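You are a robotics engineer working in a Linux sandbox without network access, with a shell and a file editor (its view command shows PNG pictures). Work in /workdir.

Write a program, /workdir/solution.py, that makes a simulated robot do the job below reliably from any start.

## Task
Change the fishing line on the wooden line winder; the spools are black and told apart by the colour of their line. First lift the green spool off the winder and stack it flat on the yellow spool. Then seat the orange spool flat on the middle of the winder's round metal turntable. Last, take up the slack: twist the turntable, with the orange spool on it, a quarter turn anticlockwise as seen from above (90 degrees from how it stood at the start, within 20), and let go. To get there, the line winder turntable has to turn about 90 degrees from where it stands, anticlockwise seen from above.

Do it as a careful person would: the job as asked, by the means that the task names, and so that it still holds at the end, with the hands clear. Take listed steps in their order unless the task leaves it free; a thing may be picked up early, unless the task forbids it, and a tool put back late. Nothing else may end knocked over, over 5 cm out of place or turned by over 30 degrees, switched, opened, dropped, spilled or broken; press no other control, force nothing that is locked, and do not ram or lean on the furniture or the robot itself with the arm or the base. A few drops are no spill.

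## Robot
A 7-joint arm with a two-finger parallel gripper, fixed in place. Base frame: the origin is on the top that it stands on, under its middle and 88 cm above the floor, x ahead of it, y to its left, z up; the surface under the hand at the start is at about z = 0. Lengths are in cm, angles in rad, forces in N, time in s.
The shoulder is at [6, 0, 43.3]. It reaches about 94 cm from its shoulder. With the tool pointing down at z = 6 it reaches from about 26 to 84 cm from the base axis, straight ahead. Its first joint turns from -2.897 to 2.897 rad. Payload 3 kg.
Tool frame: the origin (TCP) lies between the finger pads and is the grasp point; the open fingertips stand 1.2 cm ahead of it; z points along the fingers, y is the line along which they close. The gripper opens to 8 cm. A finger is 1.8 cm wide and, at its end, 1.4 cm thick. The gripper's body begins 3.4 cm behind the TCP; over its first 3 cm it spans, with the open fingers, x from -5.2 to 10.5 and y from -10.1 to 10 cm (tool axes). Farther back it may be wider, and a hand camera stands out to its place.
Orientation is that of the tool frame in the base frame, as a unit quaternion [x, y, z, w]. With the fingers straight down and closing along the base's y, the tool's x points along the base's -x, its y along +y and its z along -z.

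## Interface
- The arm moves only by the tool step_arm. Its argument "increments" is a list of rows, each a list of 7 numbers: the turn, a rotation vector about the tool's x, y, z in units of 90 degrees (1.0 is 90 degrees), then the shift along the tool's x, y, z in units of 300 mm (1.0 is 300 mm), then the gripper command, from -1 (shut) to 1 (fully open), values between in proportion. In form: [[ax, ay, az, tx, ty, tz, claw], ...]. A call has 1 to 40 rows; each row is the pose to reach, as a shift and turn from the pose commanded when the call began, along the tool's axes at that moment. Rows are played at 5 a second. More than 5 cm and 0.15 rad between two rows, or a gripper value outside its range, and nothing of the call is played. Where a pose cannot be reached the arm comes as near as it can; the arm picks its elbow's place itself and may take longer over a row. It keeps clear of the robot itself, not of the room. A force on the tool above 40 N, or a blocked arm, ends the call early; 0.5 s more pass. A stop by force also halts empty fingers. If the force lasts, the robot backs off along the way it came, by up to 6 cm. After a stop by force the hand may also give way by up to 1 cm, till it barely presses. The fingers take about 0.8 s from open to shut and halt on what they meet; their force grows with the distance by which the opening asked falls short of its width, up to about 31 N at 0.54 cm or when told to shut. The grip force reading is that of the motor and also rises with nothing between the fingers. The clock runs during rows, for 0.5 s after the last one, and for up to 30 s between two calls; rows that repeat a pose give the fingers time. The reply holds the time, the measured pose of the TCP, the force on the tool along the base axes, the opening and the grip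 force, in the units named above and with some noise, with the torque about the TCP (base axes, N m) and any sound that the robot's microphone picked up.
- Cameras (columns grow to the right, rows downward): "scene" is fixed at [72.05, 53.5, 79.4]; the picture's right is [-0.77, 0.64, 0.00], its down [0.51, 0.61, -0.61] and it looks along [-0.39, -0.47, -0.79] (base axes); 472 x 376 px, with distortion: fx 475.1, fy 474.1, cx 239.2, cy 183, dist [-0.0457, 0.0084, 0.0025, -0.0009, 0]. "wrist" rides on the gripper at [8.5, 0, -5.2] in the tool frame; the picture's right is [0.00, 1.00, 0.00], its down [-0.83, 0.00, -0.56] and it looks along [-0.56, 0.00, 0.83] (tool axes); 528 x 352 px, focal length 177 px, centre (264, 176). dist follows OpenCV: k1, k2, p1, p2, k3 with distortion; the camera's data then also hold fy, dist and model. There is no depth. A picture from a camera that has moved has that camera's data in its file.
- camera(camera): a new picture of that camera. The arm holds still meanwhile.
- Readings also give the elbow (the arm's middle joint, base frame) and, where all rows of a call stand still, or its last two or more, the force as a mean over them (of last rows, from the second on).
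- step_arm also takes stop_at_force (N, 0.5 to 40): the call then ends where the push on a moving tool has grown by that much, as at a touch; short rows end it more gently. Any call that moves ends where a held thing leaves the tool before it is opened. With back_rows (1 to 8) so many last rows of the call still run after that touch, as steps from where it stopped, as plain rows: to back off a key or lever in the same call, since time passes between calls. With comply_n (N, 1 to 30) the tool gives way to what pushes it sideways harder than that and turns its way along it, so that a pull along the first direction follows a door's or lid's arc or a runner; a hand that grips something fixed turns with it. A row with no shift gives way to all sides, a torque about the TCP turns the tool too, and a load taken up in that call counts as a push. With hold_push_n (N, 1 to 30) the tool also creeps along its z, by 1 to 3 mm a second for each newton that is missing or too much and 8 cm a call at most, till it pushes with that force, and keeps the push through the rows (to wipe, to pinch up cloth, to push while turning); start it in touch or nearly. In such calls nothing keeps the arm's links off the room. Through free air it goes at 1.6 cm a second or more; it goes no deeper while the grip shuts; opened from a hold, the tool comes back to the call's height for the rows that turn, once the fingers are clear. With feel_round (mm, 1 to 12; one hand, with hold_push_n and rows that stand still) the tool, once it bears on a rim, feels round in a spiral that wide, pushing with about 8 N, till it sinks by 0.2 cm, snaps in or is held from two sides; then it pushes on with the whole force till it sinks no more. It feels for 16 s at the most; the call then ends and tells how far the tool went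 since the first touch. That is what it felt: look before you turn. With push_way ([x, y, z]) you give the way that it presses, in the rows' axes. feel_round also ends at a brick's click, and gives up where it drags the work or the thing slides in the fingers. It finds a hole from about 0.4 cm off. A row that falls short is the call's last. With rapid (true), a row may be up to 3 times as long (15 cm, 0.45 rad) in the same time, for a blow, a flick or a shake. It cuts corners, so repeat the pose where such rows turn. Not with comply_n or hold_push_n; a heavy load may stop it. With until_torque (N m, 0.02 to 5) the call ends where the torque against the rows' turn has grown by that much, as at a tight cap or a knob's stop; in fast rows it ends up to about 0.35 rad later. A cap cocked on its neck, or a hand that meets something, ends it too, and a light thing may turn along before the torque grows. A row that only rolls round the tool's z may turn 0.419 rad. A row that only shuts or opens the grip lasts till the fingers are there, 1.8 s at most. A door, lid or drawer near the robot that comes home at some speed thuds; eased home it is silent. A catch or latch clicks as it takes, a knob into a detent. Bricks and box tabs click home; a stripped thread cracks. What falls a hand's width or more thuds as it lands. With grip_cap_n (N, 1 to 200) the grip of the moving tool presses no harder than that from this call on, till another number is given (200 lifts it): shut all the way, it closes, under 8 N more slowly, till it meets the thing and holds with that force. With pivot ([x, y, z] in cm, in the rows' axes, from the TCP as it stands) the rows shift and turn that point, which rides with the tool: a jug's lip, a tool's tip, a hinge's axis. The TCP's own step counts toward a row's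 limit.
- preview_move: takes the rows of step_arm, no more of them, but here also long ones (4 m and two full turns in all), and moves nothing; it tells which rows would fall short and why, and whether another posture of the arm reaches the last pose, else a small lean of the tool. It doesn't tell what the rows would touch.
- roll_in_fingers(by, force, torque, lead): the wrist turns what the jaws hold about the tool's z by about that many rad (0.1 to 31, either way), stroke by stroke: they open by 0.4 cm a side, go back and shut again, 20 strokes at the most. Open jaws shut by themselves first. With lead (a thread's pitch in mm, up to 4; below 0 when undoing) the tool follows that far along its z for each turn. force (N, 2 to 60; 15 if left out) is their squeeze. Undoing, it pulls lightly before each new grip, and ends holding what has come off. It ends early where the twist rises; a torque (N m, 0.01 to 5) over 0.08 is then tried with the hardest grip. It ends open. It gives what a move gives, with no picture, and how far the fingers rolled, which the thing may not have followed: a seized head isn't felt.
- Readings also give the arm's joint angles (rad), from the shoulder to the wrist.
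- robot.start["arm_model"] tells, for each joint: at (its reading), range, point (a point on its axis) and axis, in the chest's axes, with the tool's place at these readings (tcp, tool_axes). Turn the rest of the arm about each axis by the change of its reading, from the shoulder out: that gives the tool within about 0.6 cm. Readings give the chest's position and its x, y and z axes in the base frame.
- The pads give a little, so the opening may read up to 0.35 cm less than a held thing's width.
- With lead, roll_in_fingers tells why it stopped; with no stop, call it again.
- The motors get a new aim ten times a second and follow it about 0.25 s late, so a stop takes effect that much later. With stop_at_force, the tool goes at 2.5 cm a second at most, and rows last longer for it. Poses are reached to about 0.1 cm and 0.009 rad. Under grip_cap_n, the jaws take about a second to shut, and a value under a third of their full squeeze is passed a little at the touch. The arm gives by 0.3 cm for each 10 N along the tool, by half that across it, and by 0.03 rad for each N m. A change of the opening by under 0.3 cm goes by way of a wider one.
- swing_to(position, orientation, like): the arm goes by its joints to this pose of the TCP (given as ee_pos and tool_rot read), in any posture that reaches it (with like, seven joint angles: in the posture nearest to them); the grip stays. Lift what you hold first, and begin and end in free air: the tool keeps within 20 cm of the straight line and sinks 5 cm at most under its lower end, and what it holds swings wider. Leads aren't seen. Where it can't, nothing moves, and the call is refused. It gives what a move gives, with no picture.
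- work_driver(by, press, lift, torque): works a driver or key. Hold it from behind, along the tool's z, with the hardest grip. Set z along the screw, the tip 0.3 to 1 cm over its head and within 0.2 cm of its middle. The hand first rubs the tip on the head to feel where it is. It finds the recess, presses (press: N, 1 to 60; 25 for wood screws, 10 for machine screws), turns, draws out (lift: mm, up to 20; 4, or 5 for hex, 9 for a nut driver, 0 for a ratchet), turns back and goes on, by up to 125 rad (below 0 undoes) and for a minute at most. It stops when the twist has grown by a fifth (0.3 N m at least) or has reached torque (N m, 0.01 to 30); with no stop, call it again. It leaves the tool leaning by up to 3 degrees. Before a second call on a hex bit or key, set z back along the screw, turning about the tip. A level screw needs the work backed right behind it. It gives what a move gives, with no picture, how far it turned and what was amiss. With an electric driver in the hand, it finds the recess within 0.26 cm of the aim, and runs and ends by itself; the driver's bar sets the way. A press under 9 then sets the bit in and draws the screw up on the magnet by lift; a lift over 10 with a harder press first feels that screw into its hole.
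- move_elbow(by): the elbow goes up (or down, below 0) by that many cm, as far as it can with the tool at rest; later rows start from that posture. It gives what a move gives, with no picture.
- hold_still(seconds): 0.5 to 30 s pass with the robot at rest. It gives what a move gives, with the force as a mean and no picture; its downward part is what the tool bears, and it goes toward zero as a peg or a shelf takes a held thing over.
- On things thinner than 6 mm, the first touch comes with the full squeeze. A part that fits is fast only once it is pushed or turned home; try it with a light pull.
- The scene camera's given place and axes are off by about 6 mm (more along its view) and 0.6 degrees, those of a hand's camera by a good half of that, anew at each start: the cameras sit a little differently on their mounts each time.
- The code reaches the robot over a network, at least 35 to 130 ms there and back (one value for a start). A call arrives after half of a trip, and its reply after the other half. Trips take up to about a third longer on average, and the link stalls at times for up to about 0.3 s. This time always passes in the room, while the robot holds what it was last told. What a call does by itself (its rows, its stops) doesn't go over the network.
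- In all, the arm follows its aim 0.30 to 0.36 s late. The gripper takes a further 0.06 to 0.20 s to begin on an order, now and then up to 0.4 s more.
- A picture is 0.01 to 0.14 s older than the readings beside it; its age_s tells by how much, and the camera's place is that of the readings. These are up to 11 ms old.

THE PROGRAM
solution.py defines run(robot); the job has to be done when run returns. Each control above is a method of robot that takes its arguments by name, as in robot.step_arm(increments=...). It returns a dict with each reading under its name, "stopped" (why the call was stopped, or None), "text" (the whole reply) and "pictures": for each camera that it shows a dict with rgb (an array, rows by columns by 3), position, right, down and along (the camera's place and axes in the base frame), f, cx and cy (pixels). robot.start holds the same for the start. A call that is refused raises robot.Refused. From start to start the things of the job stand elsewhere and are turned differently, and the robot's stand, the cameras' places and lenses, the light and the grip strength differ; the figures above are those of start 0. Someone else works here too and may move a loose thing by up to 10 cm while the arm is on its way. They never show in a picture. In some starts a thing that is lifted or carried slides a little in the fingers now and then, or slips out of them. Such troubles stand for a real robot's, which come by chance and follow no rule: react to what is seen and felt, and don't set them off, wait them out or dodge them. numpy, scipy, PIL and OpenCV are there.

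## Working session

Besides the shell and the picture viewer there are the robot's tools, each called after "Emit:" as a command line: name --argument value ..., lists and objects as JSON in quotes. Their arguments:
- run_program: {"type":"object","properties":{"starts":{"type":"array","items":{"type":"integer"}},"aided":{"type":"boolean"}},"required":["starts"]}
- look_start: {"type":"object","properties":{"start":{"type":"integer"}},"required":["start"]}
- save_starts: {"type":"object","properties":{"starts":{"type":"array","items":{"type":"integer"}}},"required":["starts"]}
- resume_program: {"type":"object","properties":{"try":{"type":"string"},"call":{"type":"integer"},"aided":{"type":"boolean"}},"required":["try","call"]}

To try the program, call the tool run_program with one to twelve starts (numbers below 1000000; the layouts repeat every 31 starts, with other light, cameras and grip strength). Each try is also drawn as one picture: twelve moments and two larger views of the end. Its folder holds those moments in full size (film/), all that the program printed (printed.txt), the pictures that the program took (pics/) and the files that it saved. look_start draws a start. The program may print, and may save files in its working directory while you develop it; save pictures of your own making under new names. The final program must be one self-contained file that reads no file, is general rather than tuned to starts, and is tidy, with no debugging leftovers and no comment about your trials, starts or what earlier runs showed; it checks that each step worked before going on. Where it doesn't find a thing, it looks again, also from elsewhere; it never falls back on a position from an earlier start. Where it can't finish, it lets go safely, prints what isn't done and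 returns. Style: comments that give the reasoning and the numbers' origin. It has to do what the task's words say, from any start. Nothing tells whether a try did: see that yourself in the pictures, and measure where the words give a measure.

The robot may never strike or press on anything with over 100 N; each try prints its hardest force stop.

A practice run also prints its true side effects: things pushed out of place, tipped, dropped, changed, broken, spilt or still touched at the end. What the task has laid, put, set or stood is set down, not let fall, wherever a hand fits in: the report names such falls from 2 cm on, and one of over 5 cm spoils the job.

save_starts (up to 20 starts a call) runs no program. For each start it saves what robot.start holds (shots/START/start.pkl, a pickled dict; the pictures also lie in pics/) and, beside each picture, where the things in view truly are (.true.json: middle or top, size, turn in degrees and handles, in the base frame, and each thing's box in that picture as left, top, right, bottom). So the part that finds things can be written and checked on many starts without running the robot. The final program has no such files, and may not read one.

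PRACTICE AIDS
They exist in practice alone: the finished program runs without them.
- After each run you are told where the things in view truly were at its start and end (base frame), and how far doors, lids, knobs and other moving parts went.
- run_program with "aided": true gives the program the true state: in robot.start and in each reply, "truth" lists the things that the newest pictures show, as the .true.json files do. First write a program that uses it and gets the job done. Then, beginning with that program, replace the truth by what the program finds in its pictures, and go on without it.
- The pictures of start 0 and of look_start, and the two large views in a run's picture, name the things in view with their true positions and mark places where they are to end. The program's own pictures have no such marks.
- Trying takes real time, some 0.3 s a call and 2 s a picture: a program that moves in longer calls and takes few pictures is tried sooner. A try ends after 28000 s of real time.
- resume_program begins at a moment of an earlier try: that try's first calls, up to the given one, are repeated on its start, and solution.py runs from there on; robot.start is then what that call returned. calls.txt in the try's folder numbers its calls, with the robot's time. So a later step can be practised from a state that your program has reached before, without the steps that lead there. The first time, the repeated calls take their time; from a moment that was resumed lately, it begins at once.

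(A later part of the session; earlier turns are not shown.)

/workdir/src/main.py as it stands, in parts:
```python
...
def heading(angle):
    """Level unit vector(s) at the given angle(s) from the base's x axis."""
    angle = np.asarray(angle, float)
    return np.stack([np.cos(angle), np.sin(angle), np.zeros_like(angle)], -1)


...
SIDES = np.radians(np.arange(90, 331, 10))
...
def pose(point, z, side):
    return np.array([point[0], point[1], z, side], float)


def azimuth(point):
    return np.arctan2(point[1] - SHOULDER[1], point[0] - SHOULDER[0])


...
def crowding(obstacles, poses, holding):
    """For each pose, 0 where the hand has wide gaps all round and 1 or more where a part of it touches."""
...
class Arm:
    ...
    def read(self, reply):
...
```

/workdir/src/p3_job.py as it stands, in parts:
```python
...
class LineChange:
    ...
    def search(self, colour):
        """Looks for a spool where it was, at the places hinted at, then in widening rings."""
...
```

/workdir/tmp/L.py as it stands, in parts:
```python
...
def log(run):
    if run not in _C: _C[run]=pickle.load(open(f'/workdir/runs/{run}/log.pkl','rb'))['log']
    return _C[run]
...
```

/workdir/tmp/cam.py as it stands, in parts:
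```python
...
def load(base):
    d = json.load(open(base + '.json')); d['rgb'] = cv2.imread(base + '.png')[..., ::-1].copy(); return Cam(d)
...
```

```bash
cd /workdir && cat src/p1_vision.py
```

```text
"""Changes the line on the winder: green spool onto the yellow one, orange spool onto the
turntable, then a quarter turn anticlockwise.

Everything is found by laying a model of it over the pictures. Lengths are in cm, angles in rad,
points in the base frame. A spool's place is the middle of its top face.
"""
import colorsys

import cv2
import numpy as np
from scipy.ndimage import gaussian_filter1d, maximum_filter
from scipy.optimize import least_squares
from scipy.spatial import cKDTree
from scipy.spatial.transform import Rotation

# A spool: two black flanges with the line wound between them.
SPOOL_R, SPOOL_H = 3.2, 2.4
FLANGE_H, LINE_R = 0.25, 2.7
FLANGE_OFFSET = (SPOOL_H - FLANGE_H) / 2
# Warm colours turn redder in shadow. At these brightnesses orange line has a hue of 7, 12 and
# 23 degrees and yellow line one of 27, 39 and 48; green line stays near 120.
BRIGHTNESSES, ORANGE_TO_YELLOW = (12, 40, 120), (16, 25, 35)

# The winder. Its frame stands on the bench under the turntable's middle, with x along the board
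# toward the counter and the reel. The turntable is a dish with a twelve-sided wire rim.
BOARD_XS, BOARD_YS, BOARD_Z, SEAT_Z = (-6.8, 27.0), (-6.0, 6.0), 1.8, 2.3
RIM_R, RIM_WIRE, RIM_Z, RIM_PITCH = 5.0, 0.28, 2.8, np.pi / 6
RIM_PHASES = np.arange(30) * RIM_PITCH / 30
# Heights of a flat spool's top: on the bench, on the turntable.
LEVELS = (SPOOL_H, SEAT_Z + SPOOL_H)
# Within this distance a wrist pixel is under 1 mm.
CLOSE = 18.0

UP = np.array([0.0, 0.0, 1.0])


# ---------------------------------------------------------------------------------- geometry

def heading(angle):
    """Level unit vector(s) at the given angle(s) from the base's x axis."""
    angle = np.asarray(angle, float)
    return np.stack([np.cos(angle), np.sin(angle), np.zeros_like(angle)], -1)


def ring(count):
    return heading(np.arange(count) * 2 * np.pi / count)


def dot(a, b):
    return (a * b).sum(-1, keepdims=True)


def unit(vectors):
    return vectors / np.sqrt(dot(vectors, vectors))


def ring_round(axes, toward, count):
    """Unit vectors round each axis, beginning with the one nearest to the direction toward."""
    aside = unit(np.cross(axes, toward))
    cos, sin, _ = ring(count).T[..., None]
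    return cos * np.cross(aside, axes) + sin * aside


def turned(points, angle):
    return Rotation.from_rotvec(angle * UP).apply(points)


def at_height(point, z):
    return np.array([point[0], point[1], z], float)


def apart(a, b):
    """Level distance between points."""
    return np.linalg.norm(np.asarray(a)[..., :2] - np.asarray(b)[..., :2], axis=-1)


def lattice(xs, ys, zs):
    return np.array([(x, y, z) for x in xs for y in ys for z in zs], float)


def grid(centre, half, step):
    """Square level grid of points round a centre, at the centre's height."""
    ticks = np.arange(-round(half / step), round(half / step) + 1) * step
    x, y = np.meshgrid(ticks, ticks)
    return np.asarray(centre, float) + np.stack([x, y, np.zeros_like(x)], -1)


# ------------------------------------------------------------------------------------ seeing

class View:
    """A picture with its camera, read out at points of the room."""

    def __init__(self, picture, shift=(0.0, 0.0, 0.0)):
        self.eye = np.asarray(picture["position"], float) + shift
        left, _, right = np.linalg.svd([picture["right"], picture["down"], picture["along"]])
        self.axes = left @ right
        self.focal = np.array([picture["f"], picture.get("fy", picture["f"])])
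        self.centre = np.array([picture["cx"], picture["cy"]])
        self.dist = np.asarray(picture.get("dist", np.zeros(5)), float)
        self.rgb = cv2.GaussianBlur(np.asarray(picture["rgb"], np.float32), (0, 0), 0.7)
        # Differences of log brightness and of warmth (log red / blue) stay the same under another
        # exposure or colour cast. The 12 keeps the grain of dark parts down.
        log = np.log(self.rgb + 12.0)
        self.tone = np.dstack([log.mean(-1), log[..., 0] - log[..., 2]])
        self.root = np.sqrt(self.rgb)
        self.clear = np.zeros(self.rgb.shape[:2], np.uint8)
        self.clear[2:-2, 2:-2] = 1

    def project(self, points):
        q = (points - self.eye) @ self.axes.T
        depth = np.maximum(q[..., 2], 1e-3)
        x, y = np.clip(q[..., 0] / depth, -2, 2), np.clip(q[..., 1] / depth, -2, 2)
        if self.dist.any():
            k1, k2, p1, p2, k3 = self.dist
            r2 = x * x + y * y
            k = 1 + r2 * (k1 + r2 * (k2 + r2 * k3))
            x, y = (x * k + 2 * p1 * x * y + p2 * (r2 + 2 * x * x),
                    y * k + 2 * p2 * x * y + p1 * (r2 + 2 * y * y))
        return np.stack([x, y], -1) * self.focal + self.centre

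    def sample(self, points, image):
        pixel = self.project(points).astype(np.float32).reshape(-1, 2)
        padded = np.resize(pixel, (len(pixel) // 1024 + 1, 1024, 2))  # remap takes 32767 rows at most
        values = cv2.remap(image, padded, None, cv2.INTER_LINEAR, borderMode=cv2.BORDER_REPLICATE)
        return values.reshape(padded.size // 2, -1)[:len(pixel)].reshape(*points.shape[:-1], image[0, 0].size)

    def sees(self, points):
        return self.sample(points, self.clear)[..., 0] > 0

    def hide(self, points):
        """Leaves out what lies behind the convex body with these corners."""
        hull = cv2.convexHull(np.round(self.project(points)).astype(np.int32))
        cv2.fillConvexPoly(self.clear, hull, 0)
        cv2.polylines(self.clear, [hull], True, 0, 5)

    def hide_hand(self, tcp, tool, width):
        """The gripper's body fills the foot of the wrist picture and the fingers stand out from it."""
        self.clear[int(self.project(tcp + tool.apply((3.0, 0, -3.4)))[1]) - 2:] = 0
        finger = np.vstack([lattice((-0.9, 0.9), width / 2 + np.array([0, 1.4]), (1.2, -0.8)),
                            lattice((-1.1, 1.1), width / 2 + np.array([0.5, 2.6]), (-3.4,))])
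        for side in (-1, 1):
            self.hide(tcp + tool.apply(finger * (1, side, 1)))

    def hide_spool(self, top):
        rim = top + SPOOL_R * ring(24)
        self.hide(np.vstack([rim, rim - SPOOL_H * UP]))


def seen_mean(values, seen):
    return (values * seen).sum(-1) / np.maximum(seen.sum(-1), 1)


def spool_likeness(view, tops):
    """Near 1 for an even disc, darker or colder than what lies round it, with white lettering."""
    tops = tops[..., None, :]
    out = ring(16)
    far = dot(tops - view.eye, out) > 0
    inner, outer = tops + 2.65 * out, tops + 3.9 * out - np.where(far, 0, SPOOL_H) * UP
    inside, outside = view.sample(inner, view.tone), view.sample(outer, view.tone)
    on_top = view.sees(inner)
    both = on_top & view.sees(outer)
    edge = seen_mean(np.clip((outside - inside) @ (1.0, 2.0), -0.6, 0.6), both) / 0.6
    uneven = seen_mean(np.abs(inside - np.roll(inside, 1, -2)) @ (1.0, 2.0), on_top & np.roll(on_top, 1, -1))
    label = view.sample(tops + np.vstack([0.4 * ring(4), 0.9 * ring(8), 1.4 * ring(12)]), view.tone)
    lettering = label[..., 0].mean(-1) - seen_mean(inside[..., 0], on_top)
    return np.minimum(edge - uneven, 0.1 + 2 * lettering) * (both.sum(-1) >= 9) + 0.1 * np.minimum(lettering, 1)


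def spool_candidates(view, centre, half, least):
    """Rough places of what looks like a spool in a square round the centre, the likeliest first."""
    found = []
    for z in LEVELS:
        tops = grid(at_height(centre, z), half, 0.5)
        in_view = view.sees(tops)
        score = np.zeros(in_view.shape)
        score[in_view] = spool_likeness(view, tops[in_view])
        peaks = (score == maximum_filter(score, 9)) & (score > least)
        found += zip(score[peaks], tops[peaks])
    return [top for _, top in sorted(found, key=lambda item: -item[0])]


def edge_support(view, points, normals, gap, image, floor, axes=UP, unhidden=True):
    """How well an outline round the axes lies on edges: the picture changes across it and not along it."""
    def change(way):
        return np.linalg.norm(view.sample(points + gap * way, image) - view.sample(points - gap * way, image), axis=-1)
    across, along = change(normals), change(np.cross(axes, normals))
    seen = view.sees(points) & unhidden
    support = seen_mean((across - along) / (across + along + floor), seen)
    return support * np.minimum(seen.mean(-1) / 0.35, 1)  # under a third of an outline proves little


def unevenness(view, points):
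    """Mean step in tone round a ring of points; small on a flange's bare face."""
    tone, seen = view.sample(points, view.tone), view.sees(points)
    steps = np.minimum(np.abs(tone - np.roll(tone, 1, -2)) @ (1.0, 2.0), 0.5)
    return seen_mean(steps, seen & np.roll(seen, 1, -1))


def best_fit(view, score, centre, slack, rise):
    """Coarse-to-fine search, up to slack sideways and up to rise in height along the line of sight."""
    ray = (view.eye - centre) / (view.eye - centre)[2]
    pixel = np.linalg.norm(view.eye - centre) / view.focal[0]
    step, lifts = 0.2, np.arange(-rise, rise + 0.01, 0.3)
    for _ in range(3):
        tries = (grid(centre, slack, step).reshape(-1, 1, 3) + lifts[:, None] * ray).reshape(-1, 1, 3)
        scores = score(tries, max(0.75 * step, 1.2 * pixel))
        centre = tries[scores.argmax(), 0]
        slack, step, lifts = step, step / 3, np.linspace(-2, 2, 7) * step if rise else lifts
    return centre, scores.max()


def side_view(view, top, out):
    """Tangent of the angle under which the camera sees the spool's side in each direction."""
    to_eye = view.eye - top
    return (out @ to_eye - SPOOL_R) / to_eye[2]


def fit_spool(view, top, slack, rise):
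    """The spool's exact place near a rough one, and the support for it (0.2 to 0.6 for a real one)."""
    out = ring(60)
    lean = side_view(view, top, out)
    edge = SPOOL_R - np.linalg.norm(view.eye - top) / view.focal[0]  # light bleeds a pixel into the black
    # The far edge of the top, the foot of the upper flange, the foot of the line, the foot of the spool.
    arcs = [(lean < 0, edge, 0), (lean > 0.35, edge, FLANGE_H),
            (lean > 0.35, LINE_R, SPOOL_H - FLANGE_H), (lean > 0, edge, SPOOL_H)]
    outline = np.vstack([radius * out[part] - drop * UP for part, radius, drop in arcs])
    normals = np.vstack([out[part] for part, _, _ in arcs])

    def score(tops, gap):
        return (edge_support(view, tops + outline, normals, gap, view.root, 1.5)
                - 0.5 * unevenness(view, tops + 2.65 * ring(20)))
    return best_fit(view, score, top, slack, rise)


def locate_spool(view, guess):
    """A spool's place near a guess, the support for it, and whether its height was really measured.

    Only the size of a near and unhidden top tells the height; other spools are taken to lie flat
    at the level of the guess.
    """
    measured = np.linalg.norm(view.eye - guess) < CLOSE and view.sees(guess + 2.65 * ring(16)).mean() > 0.8
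    top, support = fit_spool(view, guess, 1.2, 0.9) if measured else (guess, None)
    level = min(LEVELS, key=lambda z: abs(z - top[2]))
    if measured and abs(level - top[2]) > 0.5:  # it leans on something
        return top, support, True
    ray = (view.eye - top) / (view.eye - top)[2]
    return *fit_spool(view, top + (level - top[2]) * ray, 0.4 if measured else 1.4, 0), measured


def hue_tests(hue, value):
    """For each colour of line, whether a hue (degrees) at that brightness can be it."""
    border = np.interp(value, BRIGHTNESSES, ORANGE_TO_YELLOW)
    ranges = {"orange": (-15, border - 4), "yellow": (border + 4, 70), "green": (90, 170)}
    return {name: (hue - low) % 360 < high - low for name, (low, high) in ranges.items()}


def line_colour(view, top):
    """Name of the line's colour, or None where no strong colour shows above a darker flange."""
    out = ring(90)
    lean = side_view(view, top, out)
    out, lean = out[lean > 0.38], lean[lean > 0.38, None]  # from steeper, the upper flange hides the line
    hidden = FLANGE_H + (SPOOL_R - LINE_R) / lean
    line = top + LINE_R * out - (hidden + SPOOL_H - FLANGE_H) / 2 * UP
    flange = top + 3.05 * out - (SPOOL_H - FLANGE_H) * UP
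    seen = view.sees(line) & view.sees(flange)
    if seen.sum() < 5:
        return None
    colours = view.sample(line[seen], view.rgb)
    lit = colours.max(1) >= np.percentile(colours.max(1), 60)
    hue, saturation, value = colorsys.rgb_to_hsv(*np.median(colours[lit], 0))
    if saturation < 0.4 or value < 5 or np.median(view.sample(flange[seen], view.rgb), 0).max() > 0.7 * value:
        return None
    return next((name for name, fits in hue_tests(360 * hue, value).items() if fits), None)


class FallenSpoolFinder:
    """Finds a spool that may lie any way up, in views from several sides."""

    def __init__(self, views, colour):
        self.views = []  # each with a picture of how much its pixels look like the line, from 0 to 1
        for view in views:
            hue, saturation, value = cv2.split(cv2.cvtColor(view.rgb, cv2.COLOR_RGB2HSV))
            line = hue_tests(hue, value)[colour] * np.clip(2 * saturation - 0.4, 0, 1)
            self.views.append((view, line[..., None]))

    def find(self, centre, others):
        """Middle and axis (toward the lettering) of the spool within 20 cm of the centre, or None."""
        fits = []
        for spot in self.blobs(centre)[:6]:
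            if all(np.linalg.norm(spot + SPOOL_H / 2 * UP - top) > 2 for top in others):
                fits.append(self.fit(spot))
        # The right spool scores 0.55 to 0.8, and most of its line has the colour in one view at least.
        fits = [fit for fit in fits if fit[0] > 0.45 and fit[1] > 0.45]
        if not fits:
            return None
        _, _, middle, axis = max(fits, key=lambda fit: fit[0])
        return middle, self.lettered_side(middle, axis)

    def blobs(self, centre):
        """Middles of spool-sized patches that all views show as darker, colder or more line-coloured."""
        spots = np.stack([grid(at_height(centre, z), 20, 0.8) for z in (1.2, 2.4, 3.6, 4.8)])
        total = 0
        for view, line in self.views:
            out = ring_round(unit(view.eye - spots)[..., None, :], UP, 12)
            inner, outer = (spots[..., None, :] + radius * out for radius in (2.0, 4.2))
            darker = (view.sample(outer, view.tone) - view.sample(inner, view.tone)) @ (1.0, 2.0) / 0.6
            coloured = 2 * (view.sample(inner, line) - view.sample(outer, line))[..., 0] - 1
            total += (np.clip(np.maximum(darker, coloured), -1, 1) * view.sees(inner) * view.sees(outer)).mean(-1)
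        peaks = (total == maximum_filter(total, 7)) & (total > 0.5 * len(self.views))  # a spool gives 0.9 a view
        return spots[peaks][np.argsort(-total[peaks])]

    def fit(self, spot):
        """Tries poses at random near a spot, then ever nearer to the best: (score, colour, middle, axis)."""
        random = np.random.default_rng(0)
        middles, axes = spot + random.uniform(-1.5, 1.5, (4000, 3)), unit(random.normal(size=(4000, 3)))
        for gap in (0.5, 0.4, 0.3, 0.22, 0.17, 0.15, 0.15, 0.15):
            shapes, colours = np.swapaxes([self.match(*pair, middles, axes, gap) for pair in self.views], 0, 1)
            scores = (shapes + 0.3 * colours).mean(0)
            kept = np.argsort(-scores)[:40].repeat(20)
            best = scores[kept[0]], colours[:, kept[0]].max(), middles[kept[0]], axes[kept[0]]
            spread = gap * random.uniform(0, 1, (len(kept), 1))
            middles = middles[kept] + spread * random.normal(size=(len(kept), 3))
            axes = unit(axes[kept] + spread / SPOOL_R * random.normal(size=(len(kept), 3)))
        return best

    @staticmethod
    def match(view, line, middles, axes, gap):
        """How well each pose's flanges suit the view, and how well the colour between them does."""
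        middles, axes, to_eye = middles[:, None], axes[:, None], view.eye - middles[:, None]
        facing = axes * np.sign(dot(axes, to_eye))
        out = ring_round(facing, to_eye, 24)
        lean = (dot(out, to_eye) - SPOOL_R) / np.maximum(dot(facing, to_eye), 1)
        across = unit(np.cross(np.cross(facing, out), to_eye - SPOOL_R * out))
        near, far = (edge_support(view, middles + end * FLANGE_OFFSET * facing + (SPOOL_R - 0.1) * out, across,
                                  gap, view.root, 1.5, unit(to_eye), (end > 0) | (lean[..., 0] > 0)) for end in (1, -1))
        face = middles + SPOOL_H / 2 * facing + 2.65 * out
        band = middles + LINE_R * out - (SPOOL_R - LINE_R) / np.maximum(lean, 0.38) / 2 * facing
        between = seen_mean(view.sample(band, line)[..., 0], view.sees(band) & (lean[..., 0] > 0.38))
        astray = seen_mean(view.sample(face, line)[..., 0], view.sees(face))
        return 0.7 * near + 0.3 * far - 0.5 * unevenness(view, face), between - astray

    def lettered_side(self, middle, axis):
        """The axis or its opposite; only the spool's upper face bears lettering."""
        options = []
        for view, _ in self.views:
            facing = axis * np.sign(axis @ (view.eye - middle))
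            label = middle + SPOOL_H / 2 * facing + np.multiply.outer((0.6, 1.1, 1.6), ring_round(facing, UP + 0.1, 24))
            tone, seen = view.sample(label, view.tone)[..., 0], view.sees(label)
            ripple = seen_mean(np.abs(2 * tone - np.roll(tone, 2, -1) - np.roll(tone, -2, -1)).ravel(), seen.ravel())
            lettered = ripple > 0.2  # lettering gives 0.3 to 1.8, a plain face under 0.1
            options.append((facing @ unit(view.eye - middle) * seen.mean(), facing if lettered else -facing))
        return max(options, key=lambda option: option[0])[1]


def winder_likeness(view, places, angle):
    """Near 1 for a warm brown board on a paler bench, with a grey dish and a white counter on it."""
    def tone(spots):
        points = places[:, None] + turned(spots, angle)
        seen = view.sees(points)
        values = np.moveaxis(view.sample(points, view.tone), -1, 0)
        return np.where(seen.mean(-1) > 0.6, seen_mean(values, seen), np.nan)
    board = tone(np.vstack([lattice(range(4, 25, 4), (-4.6, 3.8), (BOARD_Z,)),
                            lattice((-5.5,), (-1.5, 1.5), (BOARD_Z,))]))
    bench = tone(lattice(range(0, 21, 4), (-9, 9), (0,)))
    dish = tone(np.vstack([3.8 * ring(8), 1.8 * ring(4)]) + SEAT_Z * UP)
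    counter = tone(lattice((8.8, 10.5, 12.2), (-2, 0.2), (5.5,)))
    # Each contrast is divided by its usual size; the weakest one counts as much as all together.
    terms = np.nan_to_num([(board - bench)[1] / 0.4, (board - dish)[1] / 0.75, (board - counter)[1] / 0.75,
                           (counter - board)[0] / 1.3, (counter - dish)[0] / 1.65])
    return (terms.min(0) + np.minimum(terms, 1).mean(0)) / 2


def find_winder(views, centre, half):
    """Place and direction of the winder that suit all views best, and its likeness in the best of them."""
    place, step, angles = at_height(centre, 0), 1.2, np.radians(np.arange(0, 360, 10))
    for _ in range(2):
        places = grid(place, half, step).reshape(-1, 3)
        scores = np.array([[winder_likeness(view, places, angle) for angle in angles] for view in views])
        total = (np.maximum(scores, 0) ** 2).sum(0)  # a view that doesn't show it has no say
        best_angle, best_place = np.unravel_index(total.argmax(), total.shape)
        place, angle = places[best_place], angles[best_angle]
        half, step, angles = 1.8, 0.3, angle + np.radians(np.arange(-10, 11, 2))
    return place, angle, scores[:, best_angle, best_place].max()


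def fit_board(views, place, angle):
    """The winder's place and direction, made more exact by the long edges and the near end of its board."""
    sides = lattice(np.arange(BOARD_XS[0] + 1, BOARD_XS[1]), BOARD_YS, (BOARD_Z,))
    end = lattice(BOARD_XS[:1], np.arange(BOARD_YS[0] + 0.5, BOARD_YS[1], 0.5), (BOARD_Z,))
    normals = heading(np.repeat((np.pi / 2, 0), (len(sides), len(end))))
    places, angles = grid(place, 1.8, 0.3).reshape(-1, 1, 3), angle + np.radians(np.arange(-14, 15))
    images = [view.tone * np.float32((0.5, 1.0)) for view in views]
    scores = np.array([sum(edge_support(view, places + turned(np.vstack([sides, end]), a), turned(normals, a),
                                        0.3, image, 0.15) for view, image in zip(views, images)) for a in angles])
    best_angle, best_place = np.unravel_index(scores.argmax(), scores.shape)
    return places[best_place, 0], angles[best_angle]


def fit_rim(view, seat, slack):
    """For each of RIM_PHASES, the turntable's best-fitting middle and the support for its rim's outer edge."""
    middle = at_height(seat, RIM_Z - RIM_WIRE)
    image = view.tone * np.float32((0.25, 1.0))  # steel against wood differs in warmth; glints differ in brightness
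    along = 2 * np.sin(RIM_PITCH / 2) * np.tile(np.linspace(-0.4, 0.4, 7), 12)[:, None]
    fits = []
    for phase in RIM_PHASES:
        normals = np.repeat(heading(phase + RIM_PITCH * (np.arange(12) + 0.5)), 7, 0)
        wire = RIM_R * (np.cos(RIM_PITCH / 2) * normals + along * np.cross(UP, normals))
        ray = middle + wire - view.eye
        outline = wire + RIM_WIRE * np.hypot(1, (ray * normals).sum(-1) / ray[:, 2])[:, None] * normals
        fits.append(best_fit(view, lambda c, gap: edge_support(view, c + outline, normals, gap, image, 0.25),
                             middle, slack, 0))
    centres, supports = zip(*fits)
    return np.array(centres), gaussian_filter1d(np.array(supports), 1.5, mode="wrap")


def stereo_points(views):
    """Points of the room, from corners followed through three pictures taken a little apart."""
    first, *others = (np.uint8(np.clip(80 * (view.tone[..., 0] - 2.45), 0, 255)) for view in views)
    corners = cv2.goodFeaturesToTrack(first, 2000, 0.003, 3, mask=views[0].clear)
    if corners is None:
        return np.zeros((0, 3))
    tracks = [corners] + [cv2.calcOpticalFlowPyrLK(first, other, corners, None, winSize=(11, 11))[0]
                          for other in others]
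    matrix, vector = 1e-9 * np.eye(3), 0
    for view, track in zip(views, tracks):  # least squares for the point nearest to the three rays
        rays = np.c_[(track[:, 0] - view.centre) / view.focal, np.ones(len(track))] @ view.axes
        across = np.eye(3) - rays[:, :, None] * rays[:, None] / (rays ** 2).sum(1)[:, None, None]
        matrix, vector = matrix + across, vector + across @ view.eye
    points = np.linalg.solve(matrix, vector[..., None])[..., 0]
    # The rays of a true match meet within half a pixel; two alone may also do so by chance.
    return points[np.all([(np.linalg.norm(view.project(points) - track[:, 0], axis=1) < 0.5) & view.sees(points)
                          for view, track in zip(views, tracks)], 0)]


def mount_shift(sightings, height):
    """How far the wrist camera sits from its stated place (tool axes), and the worst misfit.

    The sightings are (tool orientation, place) of one spool of known height, seen from several
    sides: the camera's error turns with the tool and the spool does not.
    """
    rows = np.vstack([np.hstack([np.eye(3)[:, :2], -tool.as_matrix()]) for tool, _ in sightings])
    values = np.concatenate([top - height * UP for _, top in sightings])
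    solution = np.linalg.lstsq(rows, values, rcond=None)[0]
    return solution[2:], np.abs(rows @ solution - values).max()
```

```bash
cd /workdir && cat src/dev_tail.py src/dev_drop.py tmp/mkdrop.py tmp/tr.sh tmp/ed.py tmp/L.py; ls runs | tail -5
```

```text
# ---- development logging (not part of the final program)
import pickle as _pickle, time as _time, traceback as _tb
_LOG = []; _T = []
def _wrap(cls, name, show):
    f = getattr(cls, name)
    def g(self, *a, **k):
        try:
            r = f(self, *a, **k)
        except Exception as e:
            _T.append('%s %s raised %r' % (name, [np.round(x, 1).tolist() if isinstance(x, (np.ndarray, list)) else x for x in a if not callable(x)], e)); raise
        s = show(self, r, *a, **k)
        if s: _T.append(name + ' ' + s)
        return r
    setattr(cls, name, g)
def _p(p): return '(%.1f %.1f %.1f %d)' % (p[0], p[1], p[2], np.degrees(p[3]))
class _Spy:
    def __init__(s, r): s.r = r; s.start = r.start; s.Refused = r.Refused; s.n = 0; s.pv = 0; s.job = None; s.reply = r.start
    def _do(s, name, k):
        s.n += 1; s.reply = getattr(s.r, name)(**k)
        for line in s.reply['text'].split('\n'):
            if 'lean' in line or 'thud' in line or 'sound' in line: print('#%d' % s.n, line); _T.append('NOTE ' + line)
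        return s.reply
    def step_arm(s, **k): return s._do('step_arm', k)
    def swing_to(s, **k): return s._do('swing_to', k)
    def move_elbow(s, **k): e = s.reply['elbow']; r = s._do('move_elbow', k); _T.append('elbow %s -> %s' % (e, r['elbow'])); return r
    def preview_move(s, **k): s.n += 1; s.pv += 1; r = s.r.preview_move(**k); s.text = r['text']; return r
    def camera(s, camera):
        s.n += 1; r = s.r.camera(camera=camera); j = s.job
        _LOG.append(dict(n=s.n, cam=camera, pic=r['pictures'][camera], truth=r.get('truth'), p=j.arm.pose[:3].copy(), side=j.arm.pose[3], q=j.arm.tool.as_quat(), w=j.arm.width,
                         held=j.held, shift=j.arm.camera_shift.copy(), spools=dict(j.spools), seat=j.seat, tag=_tb.extract_stack()[-3].name + '/' + _tb.extract_stack()[-5].name))
        return r
_init = LineChange.__init__
def _i(self, robot): _init(self, robot); robot.job = self
LineChange.__init__ = _i
def _w(arm):
    j = arm.robot.job
    return 0 if j.seat is None else turned(np.array(arm.robot.reply['elbow']) - j.seat, -j.along)[1]
def _err(job, c):
    tr = [np.array(t['centre']) + (0, 0, 1.2) for t in (_LOG[-1]['truth'] or []) if t['name'] == 'line spool']
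    if not tr: return ''
    return ' e' + str(np.round(job.spools[c] - min(tr, key=lambda t: np.linalg.norm(t - job.spools[c])), 2))
_wrap(Arm, 'move', lambda s, r, w, *a, **k: '#%d t%.0f %s -> %s w%.2f F%s L%.0f W%.0f j5 %.1f j7 %.1f %s' % (s.robot.n, s.robot.reply['time_s'], ' '.join(_p(x) for x in w), _p(s.pose), s.width, np.round(s.robot.reply['ft_force']).astype(int), s.lean(), _w(s), s.robot.reply['joint angles'][4], s.robot.reply['joint angles'][6], ('TOUCH ' if r else '') + ' '.join(k) + (' P%.2f' % s.pitch if s.pitch else '')))
_wrap(Arm, 'reaches', lambda s, r, w, *a: None if r else 'NO ' + _p(w[-1]) + ' ' + s.robot.text[:110].replace('\n', ' '))
_wrap(Arm, 'lean_to', lambda s, r, w: '%.1f -> %.1f W%.0f' % (w, s.lean(), _w(s)))
_wrap(Arm, 'set_grip', lambda s, r, g: '%d w%.2f' % (g, s.width))
_wrap(LineChange, 'look', lambda s, r: '#%d ' % s.robot.n + ' '.join('%s%s%s' % (c, np.round(s.spools[c], 2), _err(s, c)) for c in sorted(r) + ([s.held] if s.held else [])))
_wrap(LineChange, 'survey', lambda s, r: 'seat %s along %.0f %s' % (np.round(s.seat, 1), np.degrees(s.along), {c: np.round(t, 1).tolist() for c, t in s.spools.items()}))
_wrap(LineChange, 'search', lambda s, r, c: c)
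_wrap(LineChange, 'turn_shown', lambda s, r, b, rec: 'hand %.0f est %.0f peak %.0f contrast %.2f' % (np.degrees(rec[-1][0]), np.degrees(r), (np.degrees(RIM_PHASES[rec[-1][1].argmax()] - s.rim_phase - rec[-1][0] - b) + 15) % 30 - 15, np.ptp(rec[-1][1])))
_wrap(LineChange, 'measure_turntable', lambda s, r: '%s seat %s phase %s shift %s' % (r, np.round(s.seat, 2), s.rim_phase and round(np.degrees(s.rim_phase)), np.round(s.arm.camera_shift, 2)))
_wrap(LineChange, 'find_fallen', lambda s, r: '#%d %s tilt %.0f dir %.0f truth %s' % (s.robot.n, np.round(r[0], 2), np.degrees(np.arccos(r[1][2])), np.degrees(np.arctan2(r[1][1], r[1][0])), [(t['centre'], t['tilt']) for t in _LOG[-1]['truth'] or [] if t['name'] == 'line spool' and apart(t['centre'], r[0]) < 6]))
_wrap(LineChange, 'workplace', lambda s, r, sp: 'None' if r is None else _p(r))
_wrap(LineChange, 'retrieve', lambda s, r: str(s.fallen))
for _n in ('stack_green', 'seat_orange', 'twist'): _wrap(LineChange, _n, lambda s, r: str(r))
_run = run
def run(robot):
    spy = _Spy(robot); t0 = _time.time()
    try:
        _run(spy)
    finally:
        open('trace.txt', 'w').write('\n'.join(_T) + '\n')
        _pickle.dump(dict(log=_LOG, fixed=spy.job.fixed), open('log.pkl', 'wb'))
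        print('calls', spy.n, 'previews', spy.pv, 'pics', len(_LOG), 'sim %.0f' % spy.reply['time_s'], 'real %.0f' % (_time.time() - t0), 'slips', sum(t.startswith('move') and 'Slipped' in t for t in _T), 'searches', sum(t.startswith('search') for t in _T))

# ---- development: staged drops
_SCEN = __SCEN__
_put_on = LineChange.put_on
def _staged(self, below):
    key = tuple(np.round(self.robot.start['ee_pos'], 2).tolist()); todo = _SCEN.get(key)
    if todo and todo[0][0] == self.held:
        arm = self.arm; sc = todo[0]
        if sc[1] == 'seat':
            self.travel(pose(self.seat, CARRY_Z, self.best_side(self.seat, lambda s: [pose(self.seat, CARRY_Z, s)])))
            place = self.in_room(np.array([*sc[2], 0.0]))
        else:
            y = self.spools['yellow']
            self.travel(pose(y, CARRY_Z, self.best_side(y, lambda s: [pose(y, CARRY_Z, s)])))
            self.look(); place = self.spools['yellow'] + turned(np.array([*sc[2], 0.0]), self.along)
        arm.move([pose(place, CARRY_Z, arm.pose[3])])
        todo.pop(0); arm.set_grip(OPEN); arm.to_height(9.0)
        r = self.robot.r.camera(camera='wrist'); self.robot.n += 1
        print('DROP', sc, [t['tilt'] for t in r['truth'] if t['name'] == 'line spool']); _T.append('DROP')
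        arm.set_grip(SHUT)
        raise Slipped
    return _put_on(self, below)
LineChange.put_on = _staged
import pickle,sys,numpy as np
S=eval(sys.argv[1]); D={}
for n,sc in S.items():
    D[tuple(np.round(pickle.load(open(f'/workdir/shots/{n}/start.pkl','rb'))['ee_pos'],2).tolist())]=sc
assert len(D)==len(S)
open('/workdir/solution.py','a').write(open('/workdir/src/dev_drop.py').read().replace('__SCEN__',repr(D)))
#!/bin/bash
# compact trace: tmp/tr.sh run first last
grep -v '^reaches NO' runs/$1/trace.txt | sed -n "$2,$3p" | sed -E 's/^move (#[0-9]+) t[0-9]+ .*-> /\1 /; s/ stop_at_force/ sf/; s/ w(7\.9.|8\.0.)//; s/ F\[ ?-?[01] +-?[01] +-?[01]\]//; s/ +/ /g; s/ j7 [-0-9.]+//' | cut -c1-${4:-200}
def edit(p, pairs):
    s=open(p).read()
    for old,new in pairs:
        assert s.count(old)==1,(p,s.count(old),old); s=s.replace(old,new)
    open(p,'w').write(s)
import pickle,sys,numpy as np,glob,os
sys.path.insert(0,'/workdir/src')
import importlib.util
src=open('/workdir/src/p1_vision.py').read()+open('/workdir/src/p2_arm.py').read()+open('/workdir/src/p3_job.py').read()
exec(src)
from PIL import Image,ImageDraw
_C={}
def log(run):
    if run not in _C: _C[run]=pickle.load(open(f'/workdir/runs/{run}/log.pkl','rb'))['log']
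    return _C[run]
def rec(run,n): return [r for r in log(run) if r['n']==n][0]
def mkview(r):
    tool=Rotation.from_quat(r['q']); v=View(r['pic'],tool.apply(r['shift'])); v.hide_hand(r['p'],tool,r['w']); return v
def tops(r): return [np.array(t['centre'])+(0,0,1.2) for t in (r['truth'] or []) if t['name']=='line spool']
def sheet(ims,cols,out='/workdir/tmp/m.png'):
    w,h=ims[0].size; S=Image.new('RGB',(w*cols,h*((len(ims)+cols-1)//cols)))
    for i,m in enumerate(ims): S.paste(m,(i%cols*w,i//cols*h))
    S.save(out)
024_start32
024_start33
024_start36
024_start44
024_start46
```

```bash
cd /workdir && sed -n 255,286p src/p3_job.py; cat -n runs/024_start31/trace.txt | grep -n -i "DROP" ; grep -v '^reaches NO' runs/024_start31/trace.txt | grep -n DROP
```

```text
            turns = poses[:, 3] - azimuth(place)
            crowded = crowding(self.obstacles(poses[-1]), poses, self.held).max()
            failed = sum(np.linalg.norm((poses - bad) * (1, 1, 1, 5), axis=1).min() < 2.5 for bad in self.bad_poses)
            if SIDES[0] - 0.1 < turns.min() and turns.max() < SIDES[-1] + 0.1 and crowded < limit:
                options.append((20 * crowded + 10 * failed + abs(side - now[3]), side, list(poses)))
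        for _, side, poses in sorted(options, key=lambda option: option[0]):
            detour = [in_the_open(now, now[2]), in_the_open(poses[0], poses[0][2])]
            if self.arm.reaches(poses) or self.arm.reaches(detour + poses):
                return side
        return None

    def workplace(self, spots):
        """The nearest pose over one of these spots at which the hand has room to pitch both ways, or None."""
        obstacles = np.vstack([self.fixed] + [top + SPOOL_R * ring(16) for colour, top in self.spools.items()
                                              if colour != self.fallen])
        for spot in sorted(spots, key=lambda spot: apart(spot, self.arm.pose)):
            for side in azimuth(spot) + np.radians((180, 210, 150, 240, 120)):
                # Points up the middle of the leaning hand, which is 10 cm wide to each side.
                hand = np.array([at_height(spot, SPOOL_H) + up * (np.cos(pitch) * UP - np.sin(pitch) * heading(side))
                                 for pitch in (PITCH_UP, PITCH_DOWN) for up in (0, 10, 20, 30)])[:, None]
                room = np.hypot(apart(hand, obstacles), np.maximum(hand[..., 2] - obstacles[:, 2], 0)).min()
                poses = [pose(spot, z, side) for z in (CARRY_Z, SPOOL_H)]
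                if room > 9 and all(self.arm.reaches(poses, pitch) for pitch in (0, PITCH_UP, PITCH_DOWN)):
                    return poses[0]
        return None

    def travel(self, goal):
        """Moves to a pose; to or from the winder, by way of a stop in front of the turntable.

        For a long move the arm swings its elbow ahead of time, which over the winder could bring
        the forearm against the shelf on the wall.
        """
38:    38	DROP
38:DROP
```

```bash
cd /workdir && sed -n 30,75p runs/024_start31/trace.txt | cut -c1-220; cat runs/024_start31/printed.txt; grep -c . runs/024_start31/trace.txt; for r in 32 36 44; do echo == $r; grep -n -E "search|find_fallen|retrieve|DROP|workplace|Slipped" runs/024_start$r/trace.txt | cut -c1-200; done
```

```text
look #56 green[60.84 10.01  4.7 ] e[ 0.04  0.11 -0.  ] yellow[28.52 24.03  2.4 ] e[0.72 0.53 0.  ]
move #57 t74 (60.8 10.0 6.7 260) (60.8 10.0 4.3 260) -> (60.9 10.0 4.5 260) w7.99 F[ 0 -1  1] L8 W-23 j5 0.7 j7 -1.7 stop_at_force
set_grip -1 w6.22
move #59 t77 (60.9 10.0 6.6 260) -> (60.9 9.9 6.6 260) w6.22 F[0 1 0] L8 W-23 j5 0.6 j7 -1.7 step
move #62 t78 (60.7 10.0 6.6 270) -> (60.7 10.0 6.6 269) w6.22 F[ 0  1 -1] L8 W-22 j5 0.6 j7 -1.8 
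move #63 t79 (58.7 12.2 6.6 269) -> (58.7 12.3 6.5 270) w6.22 F[-1  0  0] L8 W-24 j5 0.6 j7 -1.8 
set_grip 1 w8.00
move #65 t82 (58.7 12.2 9.0 270) -> (58.6 12.2 9.0 270) w8.00 F[-1  0 -1] L8 W-25 j5 0.6 j7 -1.8 
DROP
set_grip -1 w0.00
stack_green [] raised Slipped()
set_grip 1 w8.01
move #69 t87 (58.6 12.3 9.0 270) -> (58.6 12.3 9.0 270) w8.01 F[0 0 0] L8 W-24 j5 0.6 j7 -1.8 step
move #72 t93 (57.6 14.6 12.0 270) (56.6 16.9 15.0 113) -> (56.7 16.9 15.0 112) w8.01 F[0 0 0] L17 W-37 j5 1.0 j7 0.8 
move #76 t95 (71.1 16.6 15.0 120) -> (71.1 16.5 15.1 120) w8.01 F[1 0 0] L14 W-30 j5 0.9 j7 0.8 
move #80 t98 (51.7 20.8 15.0 120) -> (51.7 20.8 15.0 120) w8.01 F[0 0 0] L16 W-39 j5 1.0 j7 0.8 
move #82 t100 (63.4 29.5 15.0 122) -> (63.5 29.4 14.9 123) w8.01 F[0 0 0] L14 W-37 j5 0.9 j7 1.0 
move #86 t104 (51.7 20.8 15.0 212) -> (51.7 20.9 15.1 212) w8.01 F[0 1 0] L10 W-34 j5 0.7 j7 -0.6 
move #88 t106 (56.8 21.8 15.0 212) (61.9 22.6 15.0 212) -> (61.9 22.6 15.0 212) w8.01 F[0 1 0] L11 W-32 j5 0.7 j7 -0.6 
move #92 t110 (68.8 21.1 15.0 302) -> (68.9 21.1 15.0 303) w8.01 F[0 0 0] L5 W-24 j5 0.3 j7 -2.0 
reaches NO (57.0 16.4 15.0 112) would fall short: row 4 (row 4: joint 7 at its end (1 is at the shoulder); short by 0.2 cm and 0.314 rad; anot
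reaches NO (57.0 16.4 15.0 112) would fall short: row 5, 6 (row 5: joint 7 at its end (1 is at the shoulder); short by 0.2 cm and 0.314 rad; a
reaches NO (56.2 16.0 15.0 122) would fall short: row 4 (row 4: joint 7 at its end (1 is at the shoulder); short by 0.3 cm and 0.489 rad; anot
reaches NO (56.2 16.0 15.0 122) would fall short: row 5, 6 (row 5: joint 7 at its end (1 is at the shoulder); short by 0.3 cm and 0.489 rad; a
move #100 t118 (55.5 15.5 15.0 132) -> (55.4 15.5 15.0 132) w8.01 F[0 0 0] L16 W-36 j5 1.0 j7 0.5 
move #104 t119 (51.7 20.8 15.0 132) -> (51.8 20.9 15.0 132) w8.01 F[0 1 1] L15 W-39 j5 0.9 j7 0.6 
move #106 t121 (47.9 29.1 15.0 129) -> (47.9 29.2 15.0 129) w8.01 F[0 0 0] L15 W-43 j5 0.9 j7 0.9 
move #110 t125 (47.2 22.1 15.0 219) -> (47.3 22.0 15.0 219) w8.01 F[0 0 0] L10 W-35 j5 0.7 j7 -0.7 
move #114 t129 (54.3 21.4 15.0 309) -> (54.3 21.4 15.0 309) w8.01 F[ 0  0 -1] L5 W-28 j5 0.3 j7 -2.1 
reaches NO (57.2 16.3 15.0 112) would fall short: row 4 (row 4: joint 7 at its end (1 is at the shoulder); short by 0.1 cm and 0.332 rad; anot
reaches NO (57.2 16.3 15.0 112) would fall short: row 5, 6 (row 5: joint 7 at its end (1 is at the shoulder); short by 0.1 cm and 0.332 rad; a
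reaches NO (56.5 15.9 15.0 122) would fall short: row 4 (row 4: joint 7 at its end (1 is at the shoulder); short by 0.2 cm and 0.489 rad; anot
reaches NO (56.5 15.9 15.0 122) would fall short: row 5, 6 (row 5: joint 7 at its end (1 is at the shoulder); short by 0.2 cm and 0.489 rad; a
move #122 t137 (51.7 20.8 15.0 132) -> (51.7 20.8 15.0 132) w8.01 F[0 0 0] L15 W-39 j5 1.0 j7 0.6 
move #124 t138 (55.8 15.4 15.0 132) -> (55.6 15.4 14.9 132) w8.01 F[0 0 0] L16 W-36 j5 0.9 j7 0.5 
move #128 t140 (51.7 20.8 15.0 132) -> (51.8 20.7 15.1 132) w8.01 F[0 0 0] L15 W-39 j5 1.0 j7 0.6 
move #130 t142 (46.5 22.7 15.1 132) (41.3 16.7 15.0 118) -> (41.3 16.8 15.0 118) w8.01 F[0 0 1] L14 W-40 j5 1.1 j7 0.8 
move #134 t145 (44.6 45.6 15.0 144) -> (44.8 45.6 15.0 145) w8.01 F[0 0 0] L14 W-47 j5 0.8 j7 1.0 
move #138 t149 (45.9 38.6 15.0 234) -> (45.8 38.6 15.0 235) w8.01 F[-1  0  0] L9 W-40 j5 0.6 j7 -0.6 
move #142 t152 (52.8 39.8 15.0 324) -> (52.8 39.9 15.0 324) w8.01 F[ 0  1 -1] L4 W-33 j5 0.2 j7 -2.0 
move #146 t158 (27.8 30.3 15.0 189) -> (27.7 30.2 15.0 189) w8.01 F[1 1 0] L7 W-41 j5 0.8 j7 0.2 
move #150 t160 (30.2 26.8 15.0 239) -> (30.3 26.9 15.0 239) w8.01 F[ 0  0 -1] L5 W-37 j5 0.6 j7 -0.7 
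move #154 t164 (37.0 28.5 15.0 329) -> (37.0 28.5 15.0 329) w8.01 F[0 0 0] L2 W-33 j5 0.3 j7 -2.1 
reaches NO (21.7 13.1 15.0 170) would fall short: row 3 (row 3: joint 4 at its end (1 is at the shoulder); short by 2.0 cm and 0.262 rad; anot
reaches NO (21.7 13.1 15.0 170) would fall short: row 6 (row 6: joint 4 at its end (1 is at the shoulder); short by 2.0 cm and 0.0 rad; anothe
reaches NO (21.9 13.9 15.0 160) would fall short: row 3 (row 3: joint 4 at its end (1 is at the shoulder); short by 1.0 cm and 0.14 rad; anoth
DROP ('green', 'seat', (0, -3.0)) [7, 0, 0]
Stopped: the green spool slipped and was not found again. Not done: stack the green spool on the yellow one; seat the orange spool on the turntable; turn the turntable a quarter turn; check that the stack still stands.
calls 189 previews 91 pics 37 sim 178 real 414 slips 0 searches 1
102
== 32
24:search yellow
37:DROP
39:stack_green [] raised Slipped()
57:find_fallen #102 [64.5  22.41  3.14] tilt 89 dir 123 truth [([64.5, 22.5, 3.2], 90)]
62:workplace (49.3 21.4 6.6 206)
78:retrieve green
82:find_fallen #140 [46.28 19.95  1.17] tilt 2 dir 136 truth [([46.3, 20.0, 1.2], 0)]
87:retrieve None
107:move [[[52.3, 38.0, 6.6, 5.3]]] raised Slipped()
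108:seat_orange [] raised Slipped()
114:find_fallen #188 [53.24 38.54  1.14] tilt 1 dir -156 truth [([53.2, 38.5, 1.2], 0)]
119:retrieve None
120:move [[[51.4, 20.7, 6.6, 4.5]], 2.0] raised Slipped()
121:seat_orange [] raised Slipped()
127:find_fallen #211 [51.19 34.12  1.13] tilt 3 dir 180 truth [([51.1, 34.0, 1.2], 0)]
132:retrieve None
== 36
35:DROP
37:stack_green [] raised Slipped()
43:find_fallen #76 [36.34 26.64  3.17] tilt 91 dir 15 truth [([36.3, 26.5, 3.2], 90), ([32.4, 23.9, 1.2], 0)]
48:workplace (44.4 27.7 6.6 245)
69:retrieve green
73:find_fallen #118 [44.9  28.97  1.25] tilt 1 dir -31 truth [([44.9, 28.9, 1.2], 0)]
79:retrieve [] raised Blocked('the fingers did not close on the spool')
86:find_fallen #149 [47.22 37.91  1.17] tilt 0 dir -173 truth [([47.2, 37.8, 1.2], 0)]
91:retrieve None
96:search yellow
== 44
25:search yellow
60:DROP
62:seat_orange [] raised Slipped()
74:find_fallen #130 [61.26 25.98  3.31] tilt 91 dir 143 truth [([61.3, 26.0, 3.2], 90)]
80:workplace (52.7 30.0 6.6 152)
95:retrieve orange
99:find_fallen #168 [50.02 31.95  1.28] tilt 4 dir -114 truth [([50.1, 31.9, 1.2], 0)]
104:retrieve None
```

```bash
cd /workdir && cat > tmp/free.py <<'EOF'
exec(open('/workdir/tmp/L.py').read())
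import re
for run in sorted(glob.glob('/workdir/runs/02[12]_*')):
    d=pickle.load(open(run+'/log.pkl','rb'))
    t=open(run+'/trace.txt').read()
    m=re.search(r'along (-?\d+)',t); along=np.radians(float(m.group(1)))
    seat=d['log'][-1]['seat']
    out=[]
    for back,z in ((5,15),(2,15),(2,12)):
        s=''
        for side in azimuth(seat)+SIDES:
            c=crowding(d['fixed'],np.array([pose(seat+back*heading(side),z,side)]),None).max()
            s+='.' if c<0.3 else 'x'
        out.append(s)
    print(os.path.basename(run),np.round(seat[:2]),round(np.degrees(along)),*out)
EOF
python tmp/free.py
```

```text
021_start10 [61. 10.] 225 .....xxxxxxxxxxxxxxxxxxxx .........xxxxxxx..xxxxxx. .........xxxxxxx..xxxxxx.
021_start12 [57.  7.] 224 .....xxxxxxxxxxxxxxxxxxxx ......xx.xxxxxxxx.xxxxxxx ......xx.xxxxxxxx.xxxxxxx
021_start13 [61. 10.] 225 .....xxxxxxxxxxxxxxxxxxxx .........xxxxxxx..xxxxxxx .........xxxxxxx..xxxxxxx
021_start2 [64. 14.] 225 .....xxxxxxxxxxxxxxxxxxxx .......x.xxxxxxx..xxx.xx. .......x.xxxxxxx..xxx.xx.
021_start22 [54. 10.] 225 .....xxxxxxxxxxxxxxxxxxxx .........xxxxxxx..xxxxxxx .........xxxxxxx..xxxxxxx
021_start35 [54. 10.] 225 .....xxxxxxxxxxxxxxxxxxxx .....xxxxxxxxxxx..xxxxxxx .....xxxxxxxxxxx..xxxxxxx
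021_start5 [64. 13.] 226 .....xxxxxxxxxxxxxxxxxxxx .....xxxxxxxxxxx.xxxxxxxx .....xxxxxxxxxxx.xxxxxxxx
021_start9 [64. 14.] 224 .....xxxxxxxxxxxxxxxxxxxx ......x.xxxxxxxx.xxxxxxxx ......x.xxxxxxxx.xxxxxxxx
022_start14 [ 50. -36.] 180 ......xxxxxxxxxxxxxxxxxxx .........xxxxxxx...xxxxxx .........xxxxxxx...xxxxxx
022_start15 [61. 10.] 226 .....xxxxxxxxxxxxxxxxxxxx .........xxxxxxx..xxxxxxx .........xxxxxxx..xxxxxxx
022_start16 [57.  6.] 226 .....xxxxxxxxxxxxxxxxxxxx ......xx.xxxxxxxx.xxxxxxx ......xx.xxxxxxxx.xxxxxxx
022_start18 [61. 10.] 226 .....xxxxxxxxxxxxxxxxxxxx .....xxxxxxxxxxxxxxxxxxxx .....xxxxxxxxxxxxxxxxxxxx
022_start19 [57.  6.] 226 .....xxxxxxxxxxxxxxxxxxxx ......xx.xxxxxxxx.xxxxxxx ......xx.xxxxxxxx.xxxxxxx
022_start20 [64. 13.] 225 .....xxxxxxxxxxxxxxxxxxxx .....xxxxxxxxxxx.xxxxxxxx .....xxxxxxxxxxx.xxxxxxxx
022_start23 [61. 10.] 224 ....xxxxxxxxxxxxxxxxxxxxx ....xxxxxxxxxxxxxxxxxxxxx ....xxxxxxxxxxxxxxxxxxxxx
022_start27 [61. 10.] 225 .....xxxxxxxxxxxxxxxxxxxx .........xxxxxxx..xxxxxxx .........xxxxxxx..xxxxxxx
022_start29 [61. 10.] 224 .....xxxxxxxxxxxxxxxxxxxx ......xxxxxxxxxx.xxxxxxxx ......xxxxxxxxxx.xxxxxxxx
022_start30 [61. 10.] 224 .....xxxxxxxxxxxxxxxxxxxx .....xxxxxxxxxxx.xxxxxxxx .....xxxxxxxxxxx.xxxxxxxx
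022_start4 [54. 10.] 225 .....xxxxxxxxxxxxxxxxxxxx .....xxxxxxxxxxx..xxxxxxx .....xxxxxxxxxxx..xxxxxxx
022_start5 [64. 13.] 225 .....xxxxxxxxxxxxxxxxxxxx .....xxx.xxxxxxx..xxxxxxx .....xxx.xxxxxxx..xxxxxxx
```

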